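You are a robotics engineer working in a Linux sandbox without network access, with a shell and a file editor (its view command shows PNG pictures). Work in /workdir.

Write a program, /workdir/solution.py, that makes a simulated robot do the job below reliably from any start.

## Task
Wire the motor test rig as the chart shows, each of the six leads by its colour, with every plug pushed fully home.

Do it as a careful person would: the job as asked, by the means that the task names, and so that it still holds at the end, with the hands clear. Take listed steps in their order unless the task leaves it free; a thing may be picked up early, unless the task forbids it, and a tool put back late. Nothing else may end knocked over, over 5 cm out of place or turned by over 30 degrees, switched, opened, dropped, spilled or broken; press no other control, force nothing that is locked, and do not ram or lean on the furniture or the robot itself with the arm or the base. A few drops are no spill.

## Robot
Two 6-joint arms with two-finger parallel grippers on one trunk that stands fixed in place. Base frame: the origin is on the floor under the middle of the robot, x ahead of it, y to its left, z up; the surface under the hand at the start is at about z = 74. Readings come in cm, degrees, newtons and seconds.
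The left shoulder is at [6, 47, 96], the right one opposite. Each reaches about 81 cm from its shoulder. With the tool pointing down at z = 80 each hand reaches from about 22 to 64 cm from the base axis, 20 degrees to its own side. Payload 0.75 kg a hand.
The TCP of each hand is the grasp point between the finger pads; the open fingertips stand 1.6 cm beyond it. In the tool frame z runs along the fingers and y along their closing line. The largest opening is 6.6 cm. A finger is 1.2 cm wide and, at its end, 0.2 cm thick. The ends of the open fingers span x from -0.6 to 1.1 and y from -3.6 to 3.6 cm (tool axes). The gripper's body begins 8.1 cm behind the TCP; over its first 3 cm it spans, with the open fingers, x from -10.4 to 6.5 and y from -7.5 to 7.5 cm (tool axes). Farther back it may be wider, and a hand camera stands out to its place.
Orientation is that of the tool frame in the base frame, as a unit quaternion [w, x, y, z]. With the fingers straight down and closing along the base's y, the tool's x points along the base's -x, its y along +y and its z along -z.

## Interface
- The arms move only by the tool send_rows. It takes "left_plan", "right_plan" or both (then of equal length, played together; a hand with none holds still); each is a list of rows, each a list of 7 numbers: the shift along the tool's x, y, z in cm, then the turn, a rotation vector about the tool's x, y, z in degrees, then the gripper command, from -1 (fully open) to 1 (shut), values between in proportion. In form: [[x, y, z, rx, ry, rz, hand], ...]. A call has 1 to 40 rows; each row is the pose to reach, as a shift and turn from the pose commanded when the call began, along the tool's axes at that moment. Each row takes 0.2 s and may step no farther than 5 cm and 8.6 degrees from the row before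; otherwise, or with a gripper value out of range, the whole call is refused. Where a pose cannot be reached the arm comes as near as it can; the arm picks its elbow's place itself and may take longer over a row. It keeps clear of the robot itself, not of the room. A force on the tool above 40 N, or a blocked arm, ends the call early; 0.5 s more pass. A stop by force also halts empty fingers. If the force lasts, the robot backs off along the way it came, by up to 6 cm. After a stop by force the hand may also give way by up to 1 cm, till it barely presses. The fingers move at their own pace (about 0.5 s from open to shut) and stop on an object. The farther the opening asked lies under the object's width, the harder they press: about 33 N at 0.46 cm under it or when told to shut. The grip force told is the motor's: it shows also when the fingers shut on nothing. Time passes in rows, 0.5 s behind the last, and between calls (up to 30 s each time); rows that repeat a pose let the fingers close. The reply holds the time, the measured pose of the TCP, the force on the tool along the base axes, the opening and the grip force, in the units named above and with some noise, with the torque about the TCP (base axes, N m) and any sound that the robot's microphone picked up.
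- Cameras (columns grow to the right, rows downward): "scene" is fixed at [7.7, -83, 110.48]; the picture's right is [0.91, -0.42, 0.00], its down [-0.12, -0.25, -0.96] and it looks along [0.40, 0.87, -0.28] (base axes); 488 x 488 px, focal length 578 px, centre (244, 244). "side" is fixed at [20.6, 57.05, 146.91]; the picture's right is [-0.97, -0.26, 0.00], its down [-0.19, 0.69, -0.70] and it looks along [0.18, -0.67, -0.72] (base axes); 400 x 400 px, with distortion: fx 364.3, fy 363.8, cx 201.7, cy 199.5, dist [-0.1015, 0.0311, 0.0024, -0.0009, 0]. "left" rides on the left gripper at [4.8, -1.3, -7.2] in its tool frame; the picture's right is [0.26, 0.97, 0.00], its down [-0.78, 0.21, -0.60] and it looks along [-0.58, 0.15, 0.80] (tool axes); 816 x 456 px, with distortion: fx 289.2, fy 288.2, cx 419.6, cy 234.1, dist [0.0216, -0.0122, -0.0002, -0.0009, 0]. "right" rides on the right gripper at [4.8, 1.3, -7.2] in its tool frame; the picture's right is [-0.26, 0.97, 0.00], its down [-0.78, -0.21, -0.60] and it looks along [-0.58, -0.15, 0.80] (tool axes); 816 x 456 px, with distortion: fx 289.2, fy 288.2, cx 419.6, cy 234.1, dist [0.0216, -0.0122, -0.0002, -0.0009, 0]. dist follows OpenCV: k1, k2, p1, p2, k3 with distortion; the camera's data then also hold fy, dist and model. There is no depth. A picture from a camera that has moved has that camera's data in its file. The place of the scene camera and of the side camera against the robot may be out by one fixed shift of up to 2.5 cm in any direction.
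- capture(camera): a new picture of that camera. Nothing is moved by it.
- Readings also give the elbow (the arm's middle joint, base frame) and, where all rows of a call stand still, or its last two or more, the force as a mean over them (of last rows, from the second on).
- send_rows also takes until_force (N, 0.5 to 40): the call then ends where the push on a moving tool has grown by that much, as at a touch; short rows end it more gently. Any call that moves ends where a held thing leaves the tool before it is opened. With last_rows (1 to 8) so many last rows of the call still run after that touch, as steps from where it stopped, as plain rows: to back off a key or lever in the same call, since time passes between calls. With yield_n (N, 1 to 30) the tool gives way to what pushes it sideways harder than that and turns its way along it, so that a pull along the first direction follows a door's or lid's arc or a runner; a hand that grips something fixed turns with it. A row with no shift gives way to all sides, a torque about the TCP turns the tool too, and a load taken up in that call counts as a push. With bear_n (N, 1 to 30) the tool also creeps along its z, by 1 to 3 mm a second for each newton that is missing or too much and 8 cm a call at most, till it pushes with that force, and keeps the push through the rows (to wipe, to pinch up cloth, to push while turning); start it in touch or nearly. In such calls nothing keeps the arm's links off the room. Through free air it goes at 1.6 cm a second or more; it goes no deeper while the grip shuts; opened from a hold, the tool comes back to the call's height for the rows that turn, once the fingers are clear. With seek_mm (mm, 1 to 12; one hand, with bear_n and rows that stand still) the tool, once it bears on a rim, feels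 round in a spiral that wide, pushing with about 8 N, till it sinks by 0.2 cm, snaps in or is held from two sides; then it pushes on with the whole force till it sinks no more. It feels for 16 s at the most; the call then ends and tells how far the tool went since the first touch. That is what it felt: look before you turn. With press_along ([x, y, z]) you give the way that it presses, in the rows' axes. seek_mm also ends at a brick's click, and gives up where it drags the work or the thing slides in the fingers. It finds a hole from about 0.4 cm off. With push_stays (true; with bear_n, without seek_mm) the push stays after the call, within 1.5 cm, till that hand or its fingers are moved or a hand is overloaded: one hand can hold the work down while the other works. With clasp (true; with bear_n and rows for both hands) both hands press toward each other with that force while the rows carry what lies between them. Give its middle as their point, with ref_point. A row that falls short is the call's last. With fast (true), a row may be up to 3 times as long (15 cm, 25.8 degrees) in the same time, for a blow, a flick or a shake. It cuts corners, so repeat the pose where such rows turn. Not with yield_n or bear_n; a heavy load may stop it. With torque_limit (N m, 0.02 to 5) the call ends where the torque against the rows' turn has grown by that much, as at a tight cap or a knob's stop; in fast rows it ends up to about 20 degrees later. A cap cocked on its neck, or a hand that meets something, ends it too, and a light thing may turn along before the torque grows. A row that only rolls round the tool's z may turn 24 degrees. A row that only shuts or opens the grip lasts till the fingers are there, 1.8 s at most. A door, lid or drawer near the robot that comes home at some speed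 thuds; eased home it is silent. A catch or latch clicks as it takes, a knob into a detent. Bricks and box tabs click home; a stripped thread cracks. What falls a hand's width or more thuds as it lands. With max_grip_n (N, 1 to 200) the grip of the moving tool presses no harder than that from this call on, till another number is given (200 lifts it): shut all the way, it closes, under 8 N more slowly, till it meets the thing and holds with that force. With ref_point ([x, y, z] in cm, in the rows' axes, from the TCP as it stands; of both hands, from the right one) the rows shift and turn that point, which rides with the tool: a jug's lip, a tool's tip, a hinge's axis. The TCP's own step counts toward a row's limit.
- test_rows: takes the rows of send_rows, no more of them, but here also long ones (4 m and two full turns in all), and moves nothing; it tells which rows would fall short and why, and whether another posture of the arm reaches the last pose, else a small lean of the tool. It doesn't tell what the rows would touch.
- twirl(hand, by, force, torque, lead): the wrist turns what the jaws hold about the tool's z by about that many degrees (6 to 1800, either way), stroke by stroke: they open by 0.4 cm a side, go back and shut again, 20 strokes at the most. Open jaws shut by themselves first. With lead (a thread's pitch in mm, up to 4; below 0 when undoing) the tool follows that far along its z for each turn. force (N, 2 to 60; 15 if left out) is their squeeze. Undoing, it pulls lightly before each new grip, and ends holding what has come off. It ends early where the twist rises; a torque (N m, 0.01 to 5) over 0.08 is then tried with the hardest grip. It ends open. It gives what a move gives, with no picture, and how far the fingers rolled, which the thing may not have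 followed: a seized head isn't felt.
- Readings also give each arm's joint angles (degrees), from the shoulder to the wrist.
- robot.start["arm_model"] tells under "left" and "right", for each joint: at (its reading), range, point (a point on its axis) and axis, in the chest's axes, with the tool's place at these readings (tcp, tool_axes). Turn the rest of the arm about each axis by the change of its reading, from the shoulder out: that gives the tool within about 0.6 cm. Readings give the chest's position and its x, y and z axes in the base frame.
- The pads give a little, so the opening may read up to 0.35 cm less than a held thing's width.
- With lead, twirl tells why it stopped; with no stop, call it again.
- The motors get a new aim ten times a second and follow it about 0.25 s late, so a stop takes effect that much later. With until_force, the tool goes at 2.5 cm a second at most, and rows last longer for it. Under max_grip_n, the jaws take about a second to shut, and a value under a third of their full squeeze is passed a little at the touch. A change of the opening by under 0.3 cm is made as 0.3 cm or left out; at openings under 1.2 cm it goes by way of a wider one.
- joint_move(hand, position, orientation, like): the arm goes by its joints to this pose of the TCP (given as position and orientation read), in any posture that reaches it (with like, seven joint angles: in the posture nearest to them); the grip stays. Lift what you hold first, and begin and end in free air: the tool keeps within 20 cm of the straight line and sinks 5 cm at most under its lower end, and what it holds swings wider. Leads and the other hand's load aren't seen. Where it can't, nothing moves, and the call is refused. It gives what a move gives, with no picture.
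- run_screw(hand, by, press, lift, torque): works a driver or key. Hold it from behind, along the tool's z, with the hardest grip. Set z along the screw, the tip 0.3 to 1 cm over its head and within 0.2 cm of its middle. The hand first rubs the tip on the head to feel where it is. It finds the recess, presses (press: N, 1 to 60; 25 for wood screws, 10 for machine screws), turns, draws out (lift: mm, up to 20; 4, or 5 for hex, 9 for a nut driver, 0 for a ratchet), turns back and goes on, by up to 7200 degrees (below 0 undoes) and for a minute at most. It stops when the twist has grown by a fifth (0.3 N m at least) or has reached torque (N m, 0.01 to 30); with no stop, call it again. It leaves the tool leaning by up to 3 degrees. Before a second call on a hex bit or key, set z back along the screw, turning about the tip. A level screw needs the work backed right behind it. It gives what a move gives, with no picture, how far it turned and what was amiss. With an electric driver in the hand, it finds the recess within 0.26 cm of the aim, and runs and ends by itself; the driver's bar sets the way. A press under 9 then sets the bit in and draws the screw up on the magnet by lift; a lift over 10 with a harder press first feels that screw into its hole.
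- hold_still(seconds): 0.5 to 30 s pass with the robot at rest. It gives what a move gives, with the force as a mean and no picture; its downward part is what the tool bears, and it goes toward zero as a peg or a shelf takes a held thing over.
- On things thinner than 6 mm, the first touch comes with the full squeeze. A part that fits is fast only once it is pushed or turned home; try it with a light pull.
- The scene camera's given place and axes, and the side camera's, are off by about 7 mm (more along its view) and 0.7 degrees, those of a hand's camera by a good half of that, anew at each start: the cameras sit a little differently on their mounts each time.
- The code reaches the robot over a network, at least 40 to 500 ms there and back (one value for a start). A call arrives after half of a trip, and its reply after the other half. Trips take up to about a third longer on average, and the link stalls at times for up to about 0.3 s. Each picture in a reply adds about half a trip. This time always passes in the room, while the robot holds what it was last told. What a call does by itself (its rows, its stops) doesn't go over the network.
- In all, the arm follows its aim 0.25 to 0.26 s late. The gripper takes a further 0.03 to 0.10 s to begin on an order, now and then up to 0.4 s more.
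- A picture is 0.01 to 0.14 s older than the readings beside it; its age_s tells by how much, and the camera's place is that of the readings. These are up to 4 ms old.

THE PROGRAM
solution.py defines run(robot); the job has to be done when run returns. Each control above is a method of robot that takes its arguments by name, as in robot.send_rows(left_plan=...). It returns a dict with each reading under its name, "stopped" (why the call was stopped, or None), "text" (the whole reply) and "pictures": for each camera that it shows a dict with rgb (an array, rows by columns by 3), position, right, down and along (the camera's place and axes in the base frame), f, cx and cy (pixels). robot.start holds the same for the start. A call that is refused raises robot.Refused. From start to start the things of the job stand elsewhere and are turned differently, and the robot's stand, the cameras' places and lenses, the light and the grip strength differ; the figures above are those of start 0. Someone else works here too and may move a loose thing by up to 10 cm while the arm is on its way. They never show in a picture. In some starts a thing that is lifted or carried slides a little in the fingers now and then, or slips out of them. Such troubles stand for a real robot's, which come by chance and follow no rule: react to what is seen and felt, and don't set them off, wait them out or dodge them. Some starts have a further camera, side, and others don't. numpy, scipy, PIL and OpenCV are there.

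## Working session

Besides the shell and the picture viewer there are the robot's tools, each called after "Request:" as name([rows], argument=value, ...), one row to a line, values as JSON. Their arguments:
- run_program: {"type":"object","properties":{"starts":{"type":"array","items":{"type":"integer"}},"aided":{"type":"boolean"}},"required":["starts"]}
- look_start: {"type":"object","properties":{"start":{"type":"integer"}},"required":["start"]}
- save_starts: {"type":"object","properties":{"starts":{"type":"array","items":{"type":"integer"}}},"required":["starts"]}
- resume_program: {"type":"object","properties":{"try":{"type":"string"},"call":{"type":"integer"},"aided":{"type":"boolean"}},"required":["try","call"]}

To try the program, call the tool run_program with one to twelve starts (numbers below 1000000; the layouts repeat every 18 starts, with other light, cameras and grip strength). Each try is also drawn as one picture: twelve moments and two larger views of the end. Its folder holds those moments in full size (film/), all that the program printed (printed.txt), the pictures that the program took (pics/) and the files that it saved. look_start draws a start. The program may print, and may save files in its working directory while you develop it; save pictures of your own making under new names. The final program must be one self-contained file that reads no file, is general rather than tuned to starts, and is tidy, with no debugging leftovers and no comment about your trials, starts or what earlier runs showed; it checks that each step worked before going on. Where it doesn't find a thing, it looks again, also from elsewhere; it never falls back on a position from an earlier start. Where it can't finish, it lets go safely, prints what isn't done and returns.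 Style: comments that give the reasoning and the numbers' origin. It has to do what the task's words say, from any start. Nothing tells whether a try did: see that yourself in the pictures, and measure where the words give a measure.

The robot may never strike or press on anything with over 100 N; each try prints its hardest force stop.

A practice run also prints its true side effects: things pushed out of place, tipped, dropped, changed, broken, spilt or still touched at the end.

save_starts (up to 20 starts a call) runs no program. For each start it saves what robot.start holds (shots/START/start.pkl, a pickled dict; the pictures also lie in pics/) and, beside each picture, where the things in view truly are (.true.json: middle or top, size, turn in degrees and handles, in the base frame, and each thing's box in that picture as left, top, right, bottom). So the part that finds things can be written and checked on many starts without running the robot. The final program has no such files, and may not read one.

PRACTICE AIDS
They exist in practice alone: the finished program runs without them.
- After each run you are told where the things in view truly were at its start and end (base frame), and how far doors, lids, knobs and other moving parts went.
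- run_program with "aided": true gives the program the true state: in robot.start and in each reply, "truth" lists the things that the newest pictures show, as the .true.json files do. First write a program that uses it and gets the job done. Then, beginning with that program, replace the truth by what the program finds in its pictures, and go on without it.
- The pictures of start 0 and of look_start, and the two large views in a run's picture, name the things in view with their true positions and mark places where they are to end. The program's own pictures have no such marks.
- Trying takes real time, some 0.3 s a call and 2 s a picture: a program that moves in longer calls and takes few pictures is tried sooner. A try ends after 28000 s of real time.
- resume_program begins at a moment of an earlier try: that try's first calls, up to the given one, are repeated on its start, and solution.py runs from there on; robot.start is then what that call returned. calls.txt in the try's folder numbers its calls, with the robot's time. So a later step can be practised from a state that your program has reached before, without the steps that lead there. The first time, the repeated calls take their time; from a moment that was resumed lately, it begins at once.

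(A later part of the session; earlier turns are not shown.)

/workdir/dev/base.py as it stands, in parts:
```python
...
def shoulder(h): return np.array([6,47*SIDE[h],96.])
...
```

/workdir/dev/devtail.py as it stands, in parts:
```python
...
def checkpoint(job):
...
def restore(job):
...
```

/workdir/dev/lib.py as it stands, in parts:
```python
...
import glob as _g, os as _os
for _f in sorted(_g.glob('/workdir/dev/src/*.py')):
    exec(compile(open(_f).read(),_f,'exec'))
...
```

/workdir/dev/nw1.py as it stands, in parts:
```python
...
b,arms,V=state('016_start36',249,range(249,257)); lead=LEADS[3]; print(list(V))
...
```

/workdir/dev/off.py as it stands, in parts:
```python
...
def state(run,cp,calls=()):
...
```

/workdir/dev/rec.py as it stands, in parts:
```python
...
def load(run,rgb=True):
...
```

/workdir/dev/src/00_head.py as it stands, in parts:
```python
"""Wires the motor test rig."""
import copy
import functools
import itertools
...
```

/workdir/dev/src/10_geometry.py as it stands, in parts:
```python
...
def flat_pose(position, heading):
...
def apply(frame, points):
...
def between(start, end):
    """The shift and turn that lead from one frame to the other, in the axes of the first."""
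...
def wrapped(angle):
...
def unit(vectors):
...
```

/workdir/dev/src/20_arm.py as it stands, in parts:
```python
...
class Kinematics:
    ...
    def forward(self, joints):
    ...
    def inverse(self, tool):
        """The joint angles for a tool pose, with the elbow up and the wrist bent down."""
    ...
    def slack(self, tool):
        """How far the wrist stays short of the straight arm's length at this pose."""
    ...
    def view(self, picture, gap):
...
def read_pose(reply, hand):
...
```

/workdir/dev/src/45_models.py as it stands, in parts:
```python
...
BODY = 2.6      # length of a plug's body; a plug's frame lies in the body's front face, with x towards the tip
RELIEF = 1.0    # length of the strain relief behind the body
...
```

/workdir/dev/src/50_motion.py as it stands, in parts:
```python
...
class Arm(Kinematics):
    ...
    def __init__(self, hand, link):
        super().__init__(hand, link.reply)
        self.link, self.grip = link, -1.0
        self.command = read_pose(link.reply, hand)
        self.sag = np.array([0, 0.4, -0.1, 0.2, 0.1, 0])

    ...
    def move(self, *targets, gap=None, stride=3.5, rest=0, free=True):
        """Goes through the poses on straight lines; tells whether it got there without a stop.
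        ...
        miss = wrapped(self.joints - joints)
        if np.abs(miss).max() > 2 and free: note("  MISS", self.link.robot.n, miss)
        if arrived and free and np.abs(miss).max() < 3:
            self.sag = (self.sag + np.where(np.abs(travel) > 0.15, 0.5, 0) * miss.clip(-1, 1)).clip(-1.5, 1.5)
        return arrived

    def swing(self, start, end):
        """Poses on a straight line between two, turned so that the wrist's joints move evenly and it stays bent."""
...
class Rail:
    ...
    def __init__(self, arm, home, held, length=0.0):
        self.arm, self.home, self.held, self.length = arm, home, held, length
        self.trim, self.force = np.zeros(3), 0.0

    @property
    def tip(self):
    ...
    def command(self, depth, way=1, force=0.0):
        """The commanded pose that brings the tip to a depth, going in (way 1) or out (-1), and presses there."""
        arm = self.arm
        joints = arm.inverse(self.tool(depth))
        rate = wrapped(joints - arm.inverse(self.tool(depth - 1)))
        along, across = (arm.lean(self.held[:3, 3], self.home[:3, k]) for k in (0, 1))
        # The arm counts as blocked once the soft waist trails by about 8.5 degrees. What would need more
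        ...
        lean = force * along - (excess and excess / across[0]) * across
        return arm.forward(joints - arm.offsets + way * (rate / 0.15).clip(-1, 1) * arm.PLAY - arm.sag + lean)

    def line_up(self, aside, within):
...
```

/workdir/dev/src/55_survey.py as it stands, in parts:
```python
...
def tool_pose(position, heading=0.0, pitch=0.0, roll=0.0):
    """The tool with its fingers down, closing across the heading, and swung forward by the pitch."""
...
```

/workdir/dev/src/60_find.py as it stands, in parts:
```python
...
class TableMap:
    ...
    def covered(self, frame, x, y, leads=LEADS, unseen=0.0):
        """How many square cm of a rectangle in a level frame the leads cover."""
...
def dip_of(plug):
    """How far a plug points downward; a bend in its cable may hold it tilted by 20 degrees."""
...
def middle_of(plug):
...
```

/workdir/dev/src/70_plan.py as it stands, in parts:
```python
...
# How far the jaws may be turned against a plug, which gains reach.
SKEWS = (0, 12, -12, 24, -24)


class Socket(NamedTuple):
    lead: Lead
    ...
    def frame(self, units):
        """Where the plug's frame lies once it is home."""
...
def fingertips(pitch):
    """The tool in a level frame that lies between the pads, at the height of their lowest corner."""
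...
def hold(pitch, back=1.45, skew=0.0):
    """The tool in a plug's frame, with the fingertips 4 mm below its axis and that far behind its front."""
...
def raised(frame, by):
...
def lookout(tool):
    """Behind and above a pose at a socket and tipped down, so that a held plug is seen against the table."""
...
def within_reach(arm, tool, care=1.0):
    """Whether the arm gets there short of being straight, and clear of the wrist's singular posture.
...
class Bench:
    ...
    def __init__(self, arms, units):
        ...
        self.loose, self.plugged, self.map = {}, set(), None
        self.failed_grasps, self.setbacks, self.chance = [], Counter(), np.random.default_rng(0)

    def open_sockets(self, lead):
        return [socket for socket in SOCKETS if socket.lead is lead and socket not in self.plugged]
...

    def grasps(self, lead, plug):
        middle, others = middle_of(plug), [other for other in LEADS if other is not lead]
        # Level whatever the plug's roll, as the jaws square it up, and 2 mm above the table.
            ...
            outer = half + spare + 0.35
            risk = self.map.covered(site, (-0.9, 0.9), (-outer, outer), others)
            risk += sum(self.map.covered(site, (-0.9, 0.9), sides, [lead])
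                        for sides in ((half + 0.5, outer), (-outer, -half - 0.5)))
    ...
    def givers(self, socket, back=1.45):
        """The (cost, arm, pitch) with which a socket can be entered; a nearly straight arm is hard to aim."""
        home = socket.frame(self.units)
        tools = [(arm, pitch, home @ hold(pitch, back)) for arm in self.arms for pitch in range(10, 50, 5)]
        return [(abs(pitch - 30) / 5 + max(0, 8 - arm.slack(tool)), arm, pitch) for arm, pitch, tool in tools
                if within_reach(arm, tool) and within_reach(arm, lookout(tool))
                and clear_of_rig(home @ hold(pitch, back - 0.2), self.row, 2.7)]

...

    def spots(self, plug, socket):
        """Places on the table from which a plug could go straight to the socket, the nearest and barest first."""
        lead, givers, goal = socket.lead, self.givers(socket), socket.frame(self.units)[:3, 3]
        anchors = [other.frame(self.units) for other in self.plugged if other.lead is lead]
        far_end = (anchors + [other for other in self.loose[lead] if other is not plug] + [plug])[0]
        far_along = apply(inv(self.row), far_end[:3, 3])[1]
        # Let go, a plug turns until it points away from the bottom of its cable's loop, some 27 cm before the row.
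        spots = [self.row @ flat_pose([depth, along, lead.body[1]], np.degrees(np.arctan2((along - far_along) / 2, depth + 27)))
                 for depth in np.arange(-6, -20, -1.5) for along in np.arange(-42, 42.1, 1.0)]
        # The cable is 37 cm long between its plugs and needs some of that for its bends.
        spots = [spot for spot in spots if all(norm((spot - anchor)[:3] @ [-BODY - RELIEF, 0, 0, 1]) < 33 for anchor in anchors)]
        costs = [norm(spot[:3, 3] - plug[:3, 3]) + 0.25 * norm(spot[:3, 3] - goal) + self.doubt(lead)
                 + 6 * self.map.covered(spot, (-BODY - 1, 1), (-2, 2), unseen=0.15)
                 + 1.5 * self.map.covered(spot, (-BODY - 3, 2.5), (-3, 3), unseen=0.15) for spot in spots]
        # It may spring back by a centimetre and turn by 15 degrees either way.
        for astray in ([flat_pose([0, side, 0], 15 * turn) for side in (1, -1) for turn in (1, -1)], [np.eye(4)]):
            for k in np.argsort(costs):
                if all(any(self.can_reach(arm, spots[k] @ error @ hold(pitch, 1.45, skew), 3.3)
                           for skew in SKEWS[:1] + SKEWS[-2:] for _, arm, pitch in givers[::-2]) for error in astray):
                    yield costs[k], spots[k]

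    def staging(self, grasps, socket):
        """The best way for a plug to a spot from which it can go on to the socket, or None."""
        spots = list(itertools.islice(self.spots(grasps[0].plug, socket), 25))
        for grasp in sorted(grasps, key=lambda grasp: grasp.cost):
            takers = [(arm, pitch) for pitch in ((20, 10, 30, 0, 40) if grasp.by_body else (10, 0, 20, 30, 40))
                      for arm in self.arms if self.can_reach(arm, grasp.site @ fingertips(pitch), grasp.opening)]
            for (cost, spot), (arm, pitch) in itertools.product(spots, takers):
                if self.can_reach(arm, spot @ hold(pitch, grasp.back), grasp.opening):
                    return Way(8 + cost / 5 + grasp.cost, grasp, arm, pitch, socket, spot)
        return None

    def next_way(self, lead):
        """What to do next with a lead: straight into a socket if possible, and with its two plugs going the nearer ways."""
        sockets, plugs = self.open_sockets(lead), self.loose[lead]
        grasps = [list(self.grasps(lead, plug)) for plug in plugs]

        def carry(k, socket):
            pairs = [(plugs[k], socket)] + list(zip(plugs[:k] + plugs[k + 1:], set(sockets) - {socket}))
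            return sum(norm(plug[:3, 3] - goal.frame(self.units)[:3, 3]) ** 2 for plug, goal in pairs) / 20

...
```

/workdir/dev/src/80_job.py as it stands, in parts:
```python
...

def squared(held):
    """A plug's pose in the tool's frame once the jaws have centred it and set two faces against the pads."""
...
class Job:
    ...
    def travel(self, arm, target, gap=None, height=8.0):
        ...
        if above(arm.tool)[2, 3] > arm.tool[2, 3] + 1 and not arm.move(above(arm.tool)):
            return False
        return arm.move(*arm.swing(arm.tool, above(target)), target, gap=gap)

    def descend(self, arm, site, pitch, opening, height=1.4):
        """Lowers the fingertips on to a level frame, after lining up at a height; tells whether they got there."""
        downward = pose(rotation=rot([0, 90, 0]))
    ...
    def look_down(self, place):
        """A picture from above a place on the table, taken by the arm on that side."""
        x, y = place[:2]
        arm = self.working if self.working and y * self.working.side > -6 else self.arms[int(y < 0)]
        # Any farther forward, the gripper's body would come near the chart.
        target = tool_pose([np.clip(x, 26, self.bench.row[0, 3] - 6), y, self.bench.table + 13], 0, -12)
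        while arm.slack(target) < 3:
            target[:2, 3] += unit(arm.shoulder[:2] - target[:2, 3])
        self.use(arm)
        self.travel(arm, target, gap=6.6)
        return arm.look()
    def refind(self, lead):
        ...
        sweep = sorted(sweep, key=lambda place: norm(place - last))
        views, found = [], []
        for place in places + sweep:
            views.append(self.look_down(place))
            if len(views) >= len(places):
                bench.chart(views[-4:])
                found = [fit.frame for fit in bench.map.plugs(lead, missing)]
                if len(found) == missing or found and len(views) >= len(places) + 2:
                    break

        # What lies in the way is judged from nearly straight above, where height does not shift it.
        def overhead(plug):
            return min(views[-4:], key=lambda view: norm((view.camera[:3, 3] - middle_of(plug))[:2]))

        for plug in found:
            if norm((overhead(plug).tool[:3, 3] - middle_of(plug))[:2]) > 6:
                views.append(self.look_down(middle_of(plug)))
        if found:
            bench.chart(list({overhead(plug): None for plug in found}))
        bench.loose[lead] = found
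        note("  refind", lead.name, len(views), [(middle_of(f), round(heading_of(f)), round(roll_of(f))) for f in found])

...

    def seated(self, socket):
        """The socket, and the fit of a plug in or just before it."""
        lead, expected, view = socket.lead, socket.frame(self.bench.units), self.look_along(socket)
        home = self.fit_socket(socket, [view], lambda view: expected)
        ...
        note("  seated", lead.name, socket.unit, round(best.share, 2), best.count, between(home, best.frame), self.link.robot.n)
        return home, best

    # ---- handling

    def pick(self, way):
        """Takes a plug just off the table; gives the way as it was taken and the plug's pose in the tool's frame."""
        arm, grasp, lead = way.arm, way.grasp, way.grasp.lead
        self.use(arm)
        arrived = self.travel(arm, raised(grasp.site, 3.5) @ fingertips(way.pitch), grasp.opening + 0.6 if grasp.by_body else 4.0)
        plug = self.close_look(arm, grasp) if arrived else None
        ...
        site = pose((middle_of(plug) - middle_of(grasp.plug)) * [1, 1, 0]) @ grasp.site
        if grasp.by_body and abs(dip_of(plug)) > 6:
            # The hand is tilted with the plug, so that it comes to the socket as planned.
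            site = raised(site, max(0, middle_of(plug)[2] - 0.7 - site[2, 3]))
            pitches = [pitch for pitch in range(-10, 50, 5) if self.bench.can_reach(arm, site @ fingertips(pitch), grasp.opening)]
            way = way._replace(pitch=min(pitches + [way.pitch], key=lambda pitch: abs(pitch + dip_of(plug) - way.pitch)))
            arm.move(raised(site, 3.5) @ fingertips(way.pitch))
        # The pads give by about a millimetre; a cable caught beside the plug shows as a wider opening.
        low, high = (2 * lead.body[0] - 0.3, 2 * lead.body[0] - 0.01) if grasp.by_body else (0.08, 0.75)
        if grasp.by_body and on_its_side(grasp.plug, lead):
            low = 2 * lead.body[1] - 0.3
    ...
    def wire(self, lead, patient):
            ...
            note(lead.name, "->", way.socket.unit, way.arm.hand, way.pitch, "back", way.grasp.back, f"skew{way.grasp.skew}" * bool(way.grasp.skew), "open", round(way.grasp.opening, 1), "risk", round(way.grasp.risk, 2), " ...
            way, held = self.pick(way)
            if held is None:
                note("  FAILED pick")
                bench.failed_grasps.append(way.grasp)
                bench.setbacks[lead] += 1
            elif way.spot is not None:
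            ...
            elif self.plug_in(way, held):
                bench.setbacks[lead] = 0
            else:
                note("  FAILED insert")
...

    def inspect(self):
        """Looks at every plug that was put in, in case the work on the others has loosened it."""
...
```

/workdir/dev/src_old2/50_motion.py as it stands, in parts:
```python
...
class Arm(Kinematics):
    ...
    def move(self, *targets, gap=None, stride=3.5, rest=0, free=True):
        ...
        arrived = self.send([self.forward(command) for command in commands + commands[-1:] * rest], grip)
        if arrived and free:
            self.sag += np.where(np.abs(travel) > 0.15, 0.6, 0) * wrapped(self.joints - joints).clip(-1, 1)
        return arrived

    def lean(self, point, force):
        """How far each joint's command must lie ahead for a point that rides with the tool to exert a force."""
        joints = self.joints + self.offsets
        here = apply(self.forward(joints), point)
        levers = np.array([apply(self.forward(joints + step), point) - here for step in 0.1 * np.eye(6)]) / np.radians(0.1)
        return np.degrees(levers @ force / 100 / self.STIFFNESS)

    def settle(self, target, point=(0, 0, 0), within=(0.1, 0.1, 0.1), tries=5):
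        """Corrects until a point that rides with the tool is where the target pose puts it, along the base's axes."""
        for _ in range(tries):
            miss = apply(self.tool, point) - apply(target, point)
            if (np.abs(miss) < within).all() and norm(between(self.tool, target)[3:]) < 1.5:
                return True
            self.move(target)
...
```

View /workdir/v/a.png

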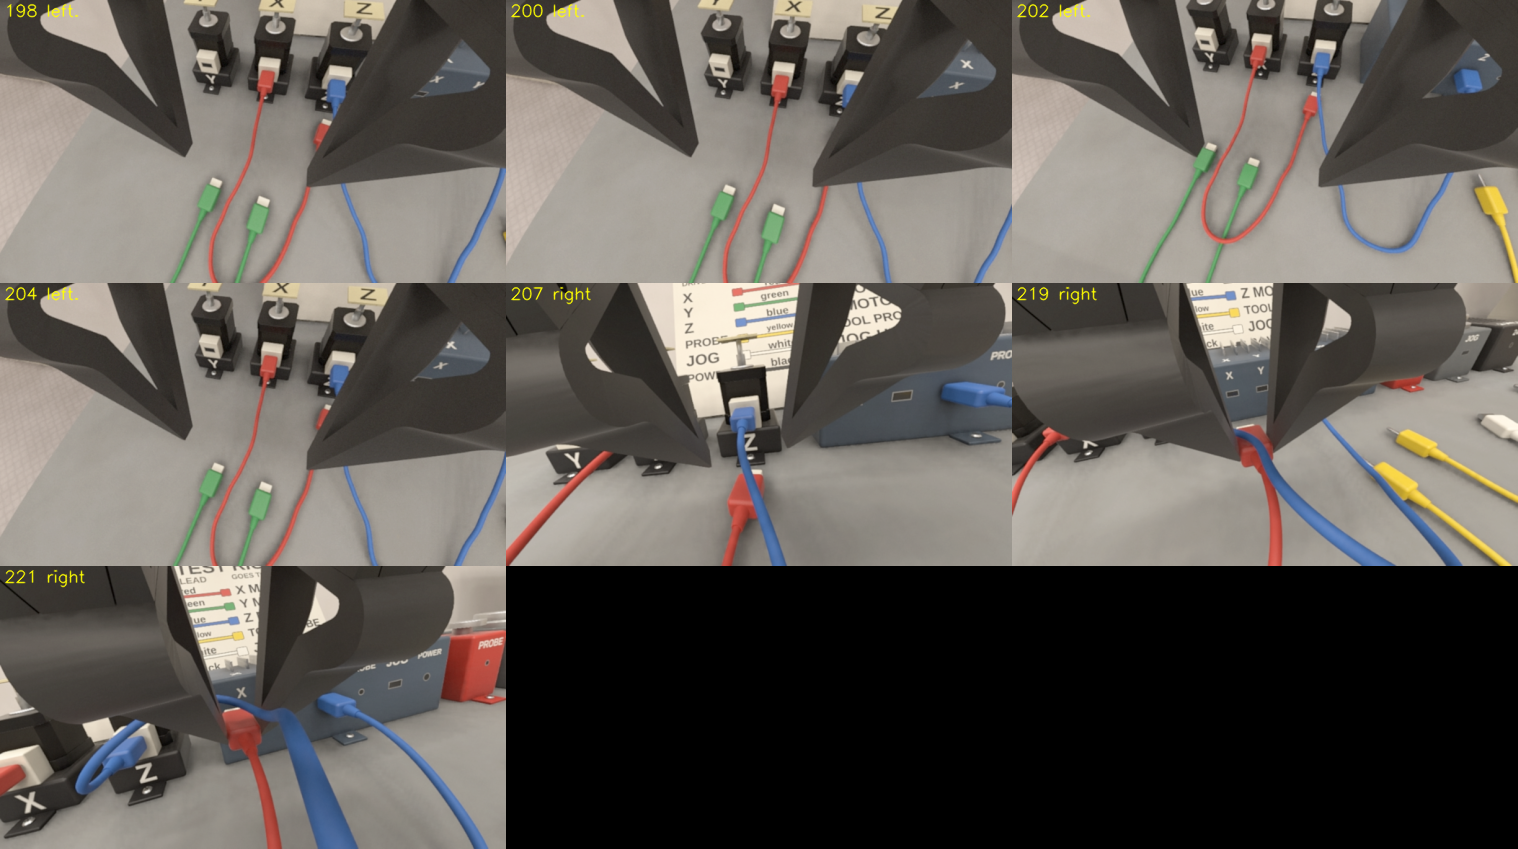

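```bash
cd /workdir/dev; cat > /tmp/t.py <<'E'
import sys; sys.path.insert(0,'/workdir/dev')
from rec import load
import collections,re,glob
d,L=load('016_start42')
for n in (481,502,504): print(n,[l for l in L[n][2]['text'].split('\n') if not re.match(r'(left|right|chest|time)',l)], [k for k in L[n][2] if not re.match('left|right|chest|time',k)])
C=collections.Counter()
for r in glob.glob('/workdir/runs/016*'):
    d,L=load(r.split('/')[-1])
    for name,kw,rep in L:
        if name=='send_rows':
            for l in rep['text'].split('\n'):
                if not re.match(r'(left|right|chest|time)',l): C[re.sub(r'-?\d+\.?\d*','#',l)[:260]]+=1
for k,v in C.most_common(30): print(v,k)
E
python /tmp/t.py
```

```text
481 ['stops so far: 1, the hardest at 49 N'] ['stopped', 'text', 'stops so far', 'pictures']
502 ['stops so far: 1, the hardest at 49 N'] ['stopped', 'text', 'stops so far', 'pictures']
504 ['stops so far: 1, the hardest at 49 N'] ['stopped', 'text', 'stops so far', 'pictures']
989 stops so far: #, the hardest at # N
94 heard: snap
6 stops so far: #
3 stopped in row # (right hand): the force on the tool passed its limit at # N (the readings are from after the stop); the commanded pose is now the measured one
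2 stopped in row # (left hand): the force on the tool passed its limit at # N (the readings are from after the stop); the commanded pose is now the measured one
1 stopped in row # (left hand): the arm was blocked; the commanded pose is now the measured one
1 stopped in row # (right hand): the arm was blocked; the commanded pose is now the measured one
```

```bash
cd /workdir/dev; rm -rf src_old4; cp -r src src_old4; cat > /tmp/ed.py <<'E'
import re
def sub(f,a,b):
    p='/workdir/dev/src/'+f; s=open(p).read()
    assert s.count(a)==1,(f,s.count(a),a[:60])
    open(p,'w').write(s.replace(a,b))
E
cat > /tmp/e1.py <<'E'
import sys; sys.path.insert(0,'/tmp')
from ed import sub
f='50_motion.py'
sub(f,'''        self.link, self.grip = link, -1.0
''','''        self.link, self.grip, self.astray = link, -1.0, False
''')
sub(f,'''        if np.abs(miss).max() > 2 and free: note("  MISS", self.link.robot.n, miss)
        if arrived and free and np.abs(miss).max() < 3:
            self.sag = (self.sag + np.where(np.abs(travel) > 0.15, 0.5, 0) * miss.clip(-1, 1)).clip(-1.5, 1.5)
        return arrived
''','''        if arrived and free:
            off = between(targets[-1], self.tool)
            self.astray = norm(off[:3]) > 1.5 or norm(off[3:]) > 2.2
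            if self.astray: note("  MISS", self.link.robot.n, off, miss)
            if not self.astray:
                self.sag = (self.sag + np.where(np.abs(travel) > 0.15, 0.5, 0) * miss.clip(-1, 1)).clip(-1.5, 1.5)
        return arrived

    def restate(self):
        """Gives the commanded pose outright; rows are relative to it, and it shifts where the arm cannot follow."""
        x, y, z, w = Rotation.from_matrix(self.command[:3, :3]).as_quat().tolist()
        posture = np.insert(self.inverse(self.command), 2, 0)  # the readings list a seventh joint, which is fixed
        with contextlib.suppress(self.link.robot.Refused):
            self.link.reply = self.link.robot.joint_move(hand=self.hand, position=self.command[:3, 3].tolist(),
                                                         orientation=[w, x, y, z], like=posture.tolist())
        note("  RESTATE", between(self.command, read_pose(self.link.reply, self.hand)), self.link.reply["text"][-200:].split("chest")[-1])
''')
sub(f,'''        self.trim, self.force = np.zeros(3), 0.0
''','''        self.trim, self.force = np.zeros(3), 0.0
        self.rate = wrapped(arm.inverse(self.tool(0)) - arm.inverse(self.tool(-1)))  # of each joint, in degrees per cm
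''')
sub(f,'''        joints = arm.inverse(self.tool(depth))
        rate = wrapped(joints - arm.inverse(self.tool(depth - 1)))
''','''        # A joint that the stroke hardly moves would stick anywhere within its play, so it is given a run-up.
        run_up = (0.4 * arm.PLAY + 0.15 - np.abs(self.rate)).clip(0) * max(0, -0.15 - depth)
        lead = np.copysign(1, self.rate) * (way * arm.PLAY - run_up) - arm.sag
''')
sub(f,'''        return arm.forward(joints - arm.offsets + way * (rate / 0.15).clip(-1, 1) * arm.PLAY - arm.sag + lean)
''','''        return arm.forward(arm.inverse(self.tool(depth)) - arm.offsets + lead + lean)
''')
sub('00_head.py','import copy\n','import contextlib\nimport copy\n')

f='70_plan.py'
sub(f,'''        self.failed_grasps, self.setbacks, self.chance = [], Counter(), np.random.default_rng(0)
''','''        self.failed_grasps, self.setbacks, self.chance = [], Counter(), np.random.default_rng(0)
        self.dips = Counter()  # how far the plug of a lead that was last seen from close by points downward
''')
sub(f,'''    def grasps(self, lead, plug):
''','''    def overhung(self, place, half_width):
        """Whether a plug in its socket, or the first 4 cm of its cable, hangs over a place on the table."""
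        offsets = [apply(inv(socket.frame(self.units)), place) for socket in self.plugged]
        return any(depth > -BODY - RELIEF - 4 and abs(along) < half_width + 0.3 for depth, along, _ in offsets)

    def grasps(self, lead, plug):
''')
sub(f,'''            risk = self.map.covered(site, (-0.9, 0.9), (-outer, outer), others)
''','''            risk = self.map.covered(site, (-0.9, 0.9), (-outer, outer), others) + 0.5 * self.overhung(site[:3, 3], outer)
''')
sub(f,'''        """The (cost, arm, pitch) with which a socket can be entered; a nearly straight arm is hard to aim."""
''','''        """The (cost, arm, pitch) with which to take a plug so that it can enter a socket.

        A nearly straight arm is hard to aim. For a plug that lies tilted, the hand is tilted with it.
        """
''')
sub(f,'''        return [(abs(pitch - 30) / 5 + max(0, 8 - arm.slack(tool)), arm, pitch) for arm, pitch, tool in tools
                if within_reach(arm, tool) and within_reach(arm, lookout(tool))
''','''        return [(abs(pitch - 30) / 5 + max(0, 8 - arm.slack(tool)), arm, pitch - self.dips[socket.lead])
                for arm, pitch, tool in tools if within_reach(arm, tool) and within_reach(arm, lookout(tool))
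''')
s=open('/workdir/dev/src/'+f).read()
i=s.index('    def spots(self')
s=s[:i]+'''    def spots(self, plug, socket):
        """Places on the table for a plug that is bound for a socket, as (cost, frame), the nearest and barest first."""
        lead, goal = socket.lead, socket.frame(self.units)[:3, 3]
        anchors = [other.frame(self.units) for other in self.plugged if other.lead is lead]
        far_end = (anchors + [other for other in self.loose[lead] if other is not plug] + [plug])[0]
        far_along = apply(inv(self.row), far_end[:3, 3])[1]
        spots = []
        for depth, along in itertools.product(np.arange(-6, -20, -1.5), np.arange(-42, 42.1, 1.0)):
            # Let go, a plug splays out about half as much again as the line from the bottom of its cable's loop,
            # which lies some 27 cm before the row.
            heading = 1.45 * np.degrees(np.arctan2((along - far_along) / 2, depth + 27))
            spot = self.row @ flat_pose([depth, along, lead.body[1]], np.clip(heading, -90, 90))
            # The cable is 37 cm long between its plugs and needs some of that for its bends.
            if all(norm((spot - anchor)[:3] @ [-BODY - RELIEF, 0, 0, 1]) < 33 for anchor in anchors):
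                cost = norm(spot[:3, 3] - plug[:3, 3]) + 0.25 * norm(spot[:3, 3] - goal) + self.doubt(lead)
                cost += 6 * self.map.covered(spot, (-BODY - 1, 1), (-2, 2), unseen=0.15)
                cost += 1.5 * self.map.covered(spot, (-BODY - 3, 2.5), (-3, 3), unseen=0.15)
                spots.append((cost + 20 * self.overhung(middle_of(spot), 2.5), spot))
        return sorted(spots, key=lambda pair: pair[0])

    def staging(self, grasps, socket):
        """The best way for a plug to a spot on the table from which it can go on, or None."""
        plug, givers = grasps[0].plug, self.givers(socket)[::-2]
        spots = self.spots(plug, socket)

        def leads_on(spot):
            return any(self.can_reach(arm, spot @ hold(pitch, 1.45, skew), 3.3)
                       for skew in (0, SKEWS[-2], SKEWS[-1]) for _, arm, pitch in givers)

        def leads_on_anyhow(spot):
            # It may spring back by a centimetre and turn by 15 degrees either way.
            return all(leads_on(spot @ flat_pose([0, side, 0], turn)) for side in (1, -1) for turn in (15, -15))

        def is_in_the_open(spot):
            return norm(spot[:3, 3] - plug[:3, 3]) > 4 and apply(inv(self.row), spot[:3, 3])[0] < -8

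        ways = []
        for surcharge, suits in ((8, leads_on_anyhow), (14, leads_on), (24, is_in_the_open)):
            suited = list(itertools.islice((pair for pair in spots if suits(pair[1])), 25))
            carries = (Way(surcharge + cost / 5 + grasp.cost, grasp, arm, pitch, socket, spot)
                       for grasp in sorted(grasps, key=lambda grasp: grasp.cost)
                       for (cost, spot), (arm, pitch) in itertools.product(suited, self.takers(grasp))
                       if self.can_reach(arm, spot @ hold(pitch, grasp.back), grasp.opening))
            ways += itertools.islice(carries, 1)
            if ways and ways[-1].grasp.risk < SAFE:
                break
        return min(ways, key=lambda way: way.cost, default=None)

    def takers(self, grasp):
        """The (arm, pitch) with which a grasp can be made, the handiest first."""
        return [(arm, pitch) for pitch in ((20, 10, 30, 0, 40) if grasp.by_body else (10, 0, 20, 30, 40))
                for arm in self.arms if self.can_reach(arm, grasp.site @ fingertips(pitch), grasp.opening)]

    def pairs(self, lead):
        """The loose plugs of a lead with their sockets: the left one goes left, so that the cable does not cross itself."""
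        ahead = self.row[:3, 0] + sum(plug[:3, 0] for plug in self.loose[lead])
        plugs = sorted(self.loose[lead], key=lambda plug: np.cross(ahead, middle_of(plug))[2])
        sockets = sorted(self.open_sockets(lead), key=lambda socket: socket.frame(self.units)[1, 3])
        if len(plugs) == 1:
            sockets.sort(key=lambda socket: norm((socket.frame(self.units) - plugs[0])[:3, 3]))
        return zip(plugs, sockets)

    def next_way(self, lead):
        """What to do next with a lead, or None: a plug goes straight into its socket if that is safe."""
        choices = [(list(self.grasps(lead, plug)), socket) for plug, socket in self.pairs(lead)]
        ways = [way for choice in choices if (way := self.direct(*choice))]
        safe = [way for way in ways if way.grasp.risk < SAFE]
        ways = safe or ways + [way for choice in choices if (way := self.staging(*choice))]
        return min(ways, key=lambda way: way.cost, default=None)
'''
s=s.replace('''SKEWS = (0, 12, -12, 24, -24)
''','''SKEWS = (0, 12, -12, 24, -24)
# So many square cm of other leads at the fingertips are taken for noise; a cable across them makes 0.7 or more.
SAFE = 0.12
''')
open('/workdir/dev/src/'+f,'w').write(s)

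f='80_job.py'
sub(f,'''            return False
        return arm.move(*arm.swing(arm.tool, above(target)), target, gap=gap)
''','''            return False
        if arm.astray:
            arm.restate()
        return arm.move(*arm.swing(arm.tool, above(target)), target, gap=gap)
''')
sub(f,'''        """A picture from above a place on the table, taken by the arm on that side."""
        x, y = place[:2]
        arm = self.working if self.working and y * self.working.side > -6 else self.arms[int(y < 0)]
        # Any farther forward, the gripper's body would come near the chart.
        target = tool_pose([np.clip(x, 26, self.bench.row[0, 3] - 6), y, self.bench.table + 13], 0, -12)
        while arm.slack(target) < 3:
            target[:2, 3] += unit(arm.shoulder[:2] - target[:2, 3])
        self.use(arm)
''','''        """A picture from above a place on the table or, where the arms are too short for that, from straight behind it."""
        # Any farther forward, the gripper's body would come near the chart.
        x, y = np.clip(place[0], 26, self.bench.row[0, 3] - 6), np.clip(place[1], -70, 70)
        options = [(back + 4 * (arm is not self.working), arm, tool_pose([x - back, y, self.bench.table + 13], 0, 3 * back - 12))
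                   for arm in self.arms for back in range(14)]
        _, arm, target = min(options, key=lambda option: option[0] + 100 * max(0, 3 - option[1].slack(option[2])))
        self.use(arm)
''')
sub(f,'''        views, found = [], []
        for place in places + sweep:
            views.append(self.look_down(place))
            if len(views) >= len(places):
                bench.chart(views[-4:])
                found = [fit.frame for fit in bench.map.plugs(lead, missing)]
                if len(found) == missing or found and len(views) >= len(places) + 2:
                    break

        # What lies in the way is judged from nearly straight above, where height does not shift it.
        def overhead(plug):
            return min(views[-4:], key=lambda view: norm((view.camera[:3, 3] - middle_of(plug))[:2]))

        for plug in found:
            if norm((overhead(plug).tool[:3, 3] - middle_of(plug))[:2]) > 6:
                views.append(self.look_down(middle_of(plug)))
        if found:
            bench.chart(list({overhead(plug): None for plug in found}))
        bench.loose[lead] = found
''','''        views, found = {}, []
        for place in places + sweep:
            views[self.look_down(place)] = place
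            if len(views) >= len(places):
                bench.chart(list(views)[-4:])
                found = [fit.frame for fit in bench.map.plugs(lead, missing)]
                if len(found) == missing or found and len(views) >= len(places) + 2:
                    break

        # What lies in the way is judged from nearly straight above, where height does not shift it sideways.
        def off_aim(view, plug):
            return np.abs((views[view] - middle_of(plug))[:2] / [6, 3.2]).max()

        for plug in found:
            if all(off_aim(view, plug) > 1 for view in views):
                views[self.look_down(middle_of(plug))] = middle_of(plug)
        if found:
            bench.chart(list(dict.fromkeys(min(views, key=lambda view: off_aim(view, plug)) for plug in found)))
        bench.loose[lead] = found
''')
sub(f,'''        if grasp.by_body and abs(dip_of(plug)) > 6:
            # The hand is tilted with the plug, so that it comes to the socket as planned.
            site = raised(site, max(0, middle_of(plug)[2] - 0.7 - site[2, 3]))
            pitches = [pitch for pitch in range(-10, 50, 5) if self.bench.can_reach(arm, site @ fingertips(pitch), grasp.opening)]
            way = way._replace(pitch=min(pitches + [way.pitch], key=lambda pitch: abs(pitch + dip_of(plug) - way.pitch)))
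            arm.move(raised(site, 3.5) @ fingertips(way.pitch))
''','''        if grasp.by_body and abs(dip_of(plug)) > 6:
            site = raised(site, max(0, middle_of(plug)[2] - 0.7 - site[2, 3]))
        if way.spot is None and abs(dip_of(plug) - bench.dips[lead]) > 6:
            bench.dips[lead] = round(dip_of(plug))
            way = bench.direct([grasp._replace(site=site)], way.socket)
            note("  tilted", way and way.pitch)
            if way is None or way.arm is not arm or not arm.move(raised(site, 3.5) @ fingertips(way.pitch)):
                return way, None
''')
sub(f,'''        arm, grasp, lead = way.arm, way.grasp, way.grasp.lead
        self.use(arm)
''','''        arm, bench, grasp, lead = way.arm, self.bench, way.grasp, way.grasp.lead
        self.use(arm)
''')
sub(f,'''            way, held = self.pick(way)
            if held is None:
                note("  FAILED pick")
                bench.failed_grasps.append(way.grasp)
''','''            grasp = way.grasp
            way, held = self.pick(way)
            if held is None:
                note("  FAILED pick")
                bench.failed_grasps.append(grasp)
''')
sub(f,'''                bench.setbacks[lead] = 0
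''','''                bench.setbacks[lead] = bench.dips[lead] = 0
''')
E
python /tmp/e1.py; cat rec.py | head -40; cat nw1.py; cat pl1.py; head -20 lib.py
```

```text
import pickle
class Recorder:
    def __init__(s,robot):
        s._r=robot; s.start=robot.start; s.Refused=robot.Refused; s.n=0; s.f=open('rec.pkl','wb'); s.put('start',{},robot.start)
    def put(s,name,kw,r):
        r=dict(r); r['pictures']={c:{k:v for k,v in p.items() if k!='rgb'} for c,p in r.get('pictures',{}).items()}
        pickle.dump((name,kw,r),s.f); s.f.flush()
    def __getattr__(s,name):
        def f(**kw):
            r=getattr(s._r,name)(**kw); s.n+=1; s.put(name,kw,r); return r
        return f
def load(run,rgb=True):
    import glob,cv2,os
    d=f'/workdir/runs/{run}' if '_' in run else glob.glob(f'/workdir/runs/{run}*')[0]; out=[]; f=open(d+'/rec.pkl','rb')
    while True:
        try: out.append(pickle.load(f))
        except EOFError: break
    return d,out
def views_of(run,arms_cls,cal=None):
    """all captured views of a run: (call number, view)"""
    import cv2,glob
    d,L=load(run); start=L[0][2]
    arms={h:arms_cls(h,start) for h in ('left','right')}
    if cal:
        for h,(o,m) in cal.items(): arms[h].offsets=o; arms[h].mount=arms[h].seen_mount=m
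    V=[]; last=start; files=iter(picfiles(d))
    for n,(name,kw,r) in enumerate(L):
        if name=='capture':
            h=kw['camera']; p=dict(r['pictures'][h]); p['rgb']=cv2.imread(next(files))[...,::-1]
            v=arms[h].view(p,last[h+'_finger_gap']); v.call=n; V.append(v)
        elif 'left_position' in r: last=r
    return arms,V
def picfiles(d):
    import glob,os
    return [f for k,f in sorted((int(os.path.basename(f).split('_')[0]),f) for f in glob.glob(d+'/pics/*.png')) if k>0]
from off import *
b,arms,V=state('016_start36',249,range(249,257)); lead=LEADS[3]; print(list(V))
vs=list(V.values()); b.chart(vs[:2]); b.loose[lead]=[f.frame for f in b.map.plugs(lead,1)]; b.chart(vs[1:])
p=b.loose[lead][0]
for g in b.grasps(lead,p):
    if not g.by_body:
        T=g.site@fingertips(10)
        print(round(g.back,1),g.site[:2,3],round(heading_of(g.site)),round(g.risk,2),[(a.hand[0],pt) for a in arms for pt in (0,10,20,30,40) if b.can_reach(a,g.site@fingertips(pt),g.opening)],clear_of_rig(T,b.row,1.3))
im=np.dstack([b.map.colour[LEADS[2]],b.map.colour[lead]*1,np.maximum(b.map.colour[lead],b.map.colour[LEADS[0]])]); im=(255*im.clip(0,1)).astype(np.uint8); im[b.map.weight<1e-9]=60
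cv2.imwrite('/workdir/v/a.png',cv2.resize(im[::-1,::-1],None,fx=3,fy=3,interpolation=cv2.INTER_NEAREST))
from off import *
import time
for run,cp,name,calls in (('015_start21',139,'red',range(139,149)),('015_start21',157,'red',range(157,172)),('015_start21',303,'green',range(303,308)),('015_start21',317,'green',range(317,322)),('015_start21',199,'red',range(199,206))):
    b,arms,V=state(run,cp,calls); lead=next(l for l in LEADS if l.name==name); vs=[v for v in V.values() if v.tool[2,3]>84]
    b.chart(vs[-4:]); b.loose[lead]=[f.frame for f in b.map.plugs(lead,1)]; t=time.time(); w=b.next_way(lead)
    print(cp,middle_of(b.loose[lead][0]),round(heading_of(b.loose[lead][0])),w and (w.arm.hand,w.pitch,w.grasp.back,w.grasp.skew,round(w.grasp.opening,1),round(w.grasp.risk,2),None if w.spot is None else (w.spot[:2,3],round(heading_of(w.spot)))),round(time.time()-t,1))
"""dev loader: executes the src parts in one namespace"""
import glob as _g, os as _os
for _f in sorted(_g.glob('/workdir/dev/src/*.py')):
    exec(compile(open(_f).read(),_f,'exec'))
import pickle
np.set_printoptions(precision=2,suppress=True,linewidth=170)
from mont import mont
def start_of(n): return pickle.load(open(f'/workdir/shots/{n}/start.pkl','rb'))
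def oldpics(run): return [e for e in pickle.load(open(f'/workdir/runs/{run}/log.pkl','rb')) if e['kind']=='pic']
def draw(view,items,scale=2,gamma=0.7,crop=None,flip=True,pad=25,**how):
    im=(255*(view.rgb[...,::-1]/255.)**gamma).astype(np.uint8)
    im=cv2.resize(im,None,fx=scale,fy=scale,interpolation=cv2.INTER_CUBIC); allp=[]
    for k,(solids,frame) in enumerate(items):
        p,n,o=visible_outline(view,solids,frame,**how)
        if not len(p): continue
        uv=(view.project(apply(frame,p))+0.5)*scale-0.5; allp.append(uv)
        for u in uv: cv2.circle(im,(int(round(u[0]*16)),int(round(u[1]*16))),12,[(0,255,255),(255,0,255),(255,255,0)][k%3],-1,cv2.LINE_AA,4)
    if crop=='auto' and allp:
        a=np.vstack(allp); lo=np.maximum(a.min(0)-pad*scale,0).astype(int); hi=(a.max(0)+pad*scale).astype(int); im=im[lo[1]:hi[1],lo[0]:hi[0]]
    elif isinstance(crop,tuple): im=im[int(max(crop[1],0)*scale):int(crop[3]*scale),int(max(crop[0],0)*scale):int(crop[2]*scale)]
```

```bash
cd /workdir/dev; cat > /tmp/e2.py <<'E'
import sys; sys.path.insert(0,'/tmp')
from ed import sub
f='80_job.py'
sub(f,'''        if way.spot is None and abs(dip_of(plug) - bench.dips[lead]) > 6:
            bench.dips[lead] = round(dip_of(plug))
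            way = bench.direct([grasp._replace(site=site)], way.socket)
            note("  tilted", way and way.pitch)
            if way is None or way.arm is not arm or not arm.move(raised(site, 3.5) @ fingertips(way.pitch)):
                return way, None
''','''        if abs(dip_of(plug) - bench.dips[lead]) > 6:
            bench.dips[lead] = round(dip_of(plug))
            if way.spot is None:
                way = bench.direct([grasp._replace(site=site)], way.socket)
                note("  tilted", way and way.pitch)
                if way is None or way.arm is not arm or not arm.move(raised(site, 3.5) @ fingertips(way.pitch)):
                    return way, None
''')
sub(f,'''    def seated(self, socket):
        """The socket, and the fit of a plug in or just before it."""
''','''    def seat_of(self, socket):
        """The socket as seen, and how far its plug stands out of it; that is infinite if there is none."""
''')
sub(f,'''        return home, best

''','''        # A plug shows on half of its outline or more, and an empty socket matches up to a sixth of it.
        return home, -between(home, best.frame)[0] if best.share > 0.35 else np.inf

''')
s=open('/workdir/dev/src/'+f).read()
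i=s.index('    def inspect(self')
s=s[:i]+'''    def reseat(self, socket, home, out):
        """Takes hold of a plug that stands out of its socket, and pushes it home."""
        plug, opening = home @ pose([-out, 0, 0]), 2 * socket.lead.body[0] + 0.9
        site = plug @ pose([-1.45, 0, -0.4])
        for _, arm, pitch in sorted(self.bench.givers(socket), key=lambda giver: giver[0])[:1]:
            self.use(arm)
            if self.travel(arm, raised(site, 3.5) @ fingertips(pitch), opening) and self.descend(arm, site, pitch, opening):
                arm.set_gap(0)
                note("  reseat", arm.gap)
                Rail(arm, home, inv(arm.tool) @ plug, socket.lead.tip[0]).push_home()
            self.let_go(arm, opening)

    def inspect(self):
        """Looks at every socket, as the work on one lead may loosen another; gives those that are not in order."""
        bench, faults = self.bench, []
        for socket in sorted(SOCKETS, key=lambda socket: socket.frame(bench.units)[1, 3]):
            home, out = self.seat_of(socket)
            if HOME < out < np.inf:
                self.reseat(socket, home, out)
                home, out = self.seat_of(socket)
            if out > HOME:
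                faults.append(socket)
            bench.plugged = bench.plugged | {socket} if out < np.inf else bench.plugged - {socket}
        return faults

    def wire_all(self):
        """Goes over the leads until all are in, four times at most; gives the sockets that are left without their plugs."""
        faults = SOCKETS
        for turn in range(4):
            for k in (2, 0, 1, 3, 4, 5):
                self.wire(LEADS[k], patient=turn == 0)
            if turn or len(self.bench.plugged) == len(SOCKETS):
                checkpoint(self)
                faults = self.inspect()
                if not faults:
                    break
        return faults


def run(robot):
    job = Job(robot)
    if not (restore(job) or job.survey()):
        print("Not done: the rig could not be made out, so no lead was touched.")
        return
    faults = job.wire_all()
    job.use(None)
    for socket in faults:
        print(f"Not done: the {socket.lead.name} lead is not fully home in the {socket.unit}.")
    note("OPEN", [(socket.lead.name, socket.unit) for socket in faults], "t", job.link.reply["time_s"], "call", robot.n)
'''
s=s.replace('''def squared(held):''','''# A plug that is fully home is measured within 1.5 mm of its socket's face.
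HOME = 0.22


def squared(held):''',1)
open('/workdir/dev/src/'+f,'w').write(s)
E
python /tmp/e2.py
cat > mk.py <<'E'
"""builds a development solution.py: the parts + recorder + log + checkpoints.  mk.py [try call [hack file]] for a resume"""
import glob,sys
src=''.join(open(f).read()+'\n\n' for f in sorted(glob.glob('/workdir/dev/src/*.py')))
RES=(glob.glob(f'/workdir/runs/{sys.argv[1]}')[0],int(sys.argv[2])) if len(sys.argv)>2 else None
src+=f'RESUME={RES!r}\n'+open('/workdir/dev/devtail.py').read()
if len(sys.argv)>3: src+='\n'+open(sys.argv[3]).read()
open('/workdir/solution.py','w').write(src)
E
cat > pl2.py <<'E'
from off import *
import time
for run,cp,name,calls in (('016_start36',249,'yellow',range(249,257)),('016_start20',196,'red',range(196,205)),('016_start42',363,'white',range(363,369)),('016_start39',193,'green',range(193,198)),('016_start39',209,'green',range(209,214)),('016_start33',156,'red',range(156,165)),('016_start49',191,'green',range(191,197))):
    b,arms,V=state(run,cp,calls); lead=next(l for l in LEADS if l.name==name); vs=[v for v in V.values() if v.tool[2,3]>84]
    b.chart(vs[-4:]); b.loose[lead]=[f.frame for f in b.map.plugs(lead,len(b.open_sockets(lead)))]; t=time.time(); w=b.next_way(lead)
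    print(run,cp,middle_of(b.loose[lead][0]),round(heading_of(b.loose[lead][0])),w and (w.socket.unit,w.arm.hand,w.pitch,w.grasp.back,w.grasp.skew,round(w.grasp.opening,1),round(w.grasp.risk,2),round(w.cost),None if w.spot is None else (w.spot[:2,3],round(heading_of(w.spot)))),round(time.time()-t,1))
E
export OMP_NUM_THREADS=1; python pl2.py
```

```text
016_start36 249 [49.69 -5.89 74.66] -64 None 1.1
016_start20 196 [51.34  2.61 74.79] -10 ('driver', 'left', 20, 3.6, 0, 1.7, np.float32(0.01), 16, (array([46.28, -6.88]), -40)) 0.5
016_start42 363 [ 44.52 -31.82  74.47] 15 ('driver', 'right', 15, 1.45, 0, np.float64(2.3), np.float32(0.01), 5, None) 0.1
016_start39 193 [48.21 19.96 74.28] 19 ('driver', 'left', 20, 1.45, 0, np.float64(2.7), np.float32(0.0), 26, (array([46.33, -5.94]), -60)) 1.2
016_start39 209 [40.82 -7.37 74.44] -82 ('driver', 'left', 30, 1.0, 0, np.float64(2.7), np.float32(0.0), 20, (array([49.33, -5.93]), -54)) 1.0
016_start33 156 [48.67  3.36 74.46] -26 ('driver', 'left', 40, 1.45, 0, np.float64(2.7), np.float32(0.01), 14, (array([ 40.36, -15.19]), -81)) 0.6
016_start49 191 [50.32 17.57 73.77] 16 ('driver', 'left', 20, 1.45, 0, np.float64(2.7), np.float32(0.15), 25, (array([37.75, -9.03]), -89)) 1.5
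```

```bash
cd /workdir/dev; cat > pl3.py <<'E'
from off import *
b,arms,V=state('016_start39',193,range(193,198)); lead=LEADS[1]; sock=b.open_sockets(lead)[0]; G=b.givers(sock); print([(round(c),a.hand,p) for c,a,p in G])
far=33.5
for depth in np.arange(-6,-23,-1.5):
    row=''
    for along in np.arange(10,-8,-1.5):
        h=np.clip(1.45*np.degrees(np.arctan2((along-far)/2,depth+27)),-90,90); spot=b.row@flat_pose([depth,along,0.59],h)
        on=lambda s:any(b.can_reach(a,s@hold(p,1.45,k),3.3) for k in (0,24,-24) for _,a,p in G[::-2])
        n=sum(on(spot@flat_pose([0,s,0],t)) for s in (1,-1) for t in (15,-15))
        lay=any(b.can_reach(arms[0],spot@hold(p),2.7) for p in (0,10,20,30,40))
        anchor=[s for s in b.plugged if s.lead is lead][0].frame(b.units); d=norm((spot-anchor)[:3]@[-3.6,0,0,1])
        row+=f'{h:4.0f}{"L" if lay else "-"}{"R" if on(spot) else "-"}{n}{"!" if d>33 else " "}'
    print(f'{depth:5.1f}',row)
print(np.arange(10,-8,-1.5)+b.row[1,3])
b,arms,V=state('016_start36',249,range(249,257)); lead=LEADS[3]
vs=list(V.values()); b.chart(vs[:2]); b.loose[lead]=[f.frame for f in b.map.plugs(lead,1)]; b.chart(vs[1:]); p=b.loose[lead][0]
for g in b.grasps(lead,p):
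    if not g.by_body: print(round(g.back,1),g.site[:2,3],round(heading_of(g.site)),round(g.risk,2),[(a.hand[0],pt) for a,pt in b.takers(g)])
print(b.row[:3,3])
E
export OMP_NUM_THREADS=1; python pl3.py; python pv.py 016_start36 a 2 0.8 249:257
```

```text
[(5, 'right', 30), (5, 'right', 35), (5, 'right', 40), (5, 'right', 45)]
 -6.0  -42L-1  -45L-2  -47L-2  -49L-2  -51L-2  -53LR2  -55LR2  -57-R2  -58-R3  -60-R3! -62-R4! -63-R3!
 -7.5  -45L-1  -47L-2  -50L-2  -52L-2  -54LR2  -56LR2  -58LR2  -60LR2  -61-R3  -63-R3! -65-R4! -66-R4!
 -9.0  -48L-1  -50L-2  -53L-2  -55L-2  -57LR2  -59LR2  -61LR2  -63LR3  -65-R3! -66-R3! -68-R4! -70-R4!
-10.5  -51L-1  -54L-2  -56L-2  -58L-2  -61LR2  -63LR2  -65LR2  -66LR3  -68LR3! -70-R4! -72-R4! -73-R4!
-12.0  -55L-1  -58L-2  -60L-2  -62L-2  -65LR2  -67LR2  -69LR2  -70LR3  -72LR3! -74-R4! -76-R4! -77-R4!
-13.5  -60L-1  -62L-1  -64L-2  -67L-2  -69L-2  -71LR2  -73LR2  -75LR3  -76LR3! -78LR4! -80-R4! -81-R4!
-15.0  -64L-1  -67L-1  -69L-2  -72L-2  -74L-2  -76LR2  -78LR2  -79LR3  -81LR3! -83LR4! -84-R4! -86-R4!
-16.5  -70L-0  -72L-1  -75L-1  -77L-2  -79L-2  -81LR2  -83LR2  -85LR2! -86LR3! -88LR4! -89-R4! -90-R4!
-18.0  -76L-0  -79L-0  -81L-1  -83L-2  -85L-2  -87L-2  -88LR2  -90LR2! -90LR3! -90LR4! -90LR4! -90-R4!
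-19.5  -83L-0  -86L-0  -88L-0  -90L-1  -90L-2  -90L-2  -90LR2! -90LR3! -90LR4! -90LR4! -90LR4! -90-R4!
-21.0  -90L-0  -90L-0  -90L-0  -90L-2  -90L-2  -90LR2  -90LR2! -90LR4! -90LR4! -90LR4! -90LR4! -90LR4!
-22.5  -90L-0  -90L-0  -90L-0  -90L-2  -90L-2  -90LR2! -90LR3! -90LR4! -90LR4! -90LR4! -90LR4! -90LR4!
[  0.11  -1.39  -2.89  -4.39  -5.89  -7.39  -8.89 -10.39 -11.89 -13.39 -14.89 -16.39]
3.6 [48.68 -3.82] -64 0.82 []
4.1 [48.43 -3.39] -60 1.23 []
4.6 [48.21 -2.94] -64 1.32 []
5.1 [47.96 -2.5 ] -60 1.19 []
5.6 [47.71 -2.07] -60 1.17 []
6.1 [47.46 -1.64] -60 0.72 []
6.6 [47.21 -1.21] -60 0.0 []
7.1 [46.93 -0.79] -56 0.0 []
7.6 [46.65 -0.38] -56 0.0 []
8.1 [46.31 -0.01] -48 0.5 []
8.6 [45.98  0.37] -48 0.5 [('l', 30)]
9.1 [45.64  0.74] -48 0.5 [('l', 20), ('l', 30)]
9.6 [45.28  1.08] -44 0.5 [('l', 20), ('l', 30)]
10.1 [44.9  1.4] -40 0.5 [('l', 20), ('l', 30)]
10.6 [44.49  1.7 ] -36 0.5 [('l', 20), ('l', 30)]
11.1 [44.07  1.96] -32 0.5 [('l', 20), ('l', 30)]
11.6 [43.64  2.23] -32 0.0 [('l', 20), ('l', 30)]
12.1 [43.19  2.43] -24 0.0 [('l', 20), ('l', 30), ('l', 40)]
[51.71 -4.26 74.06]
```

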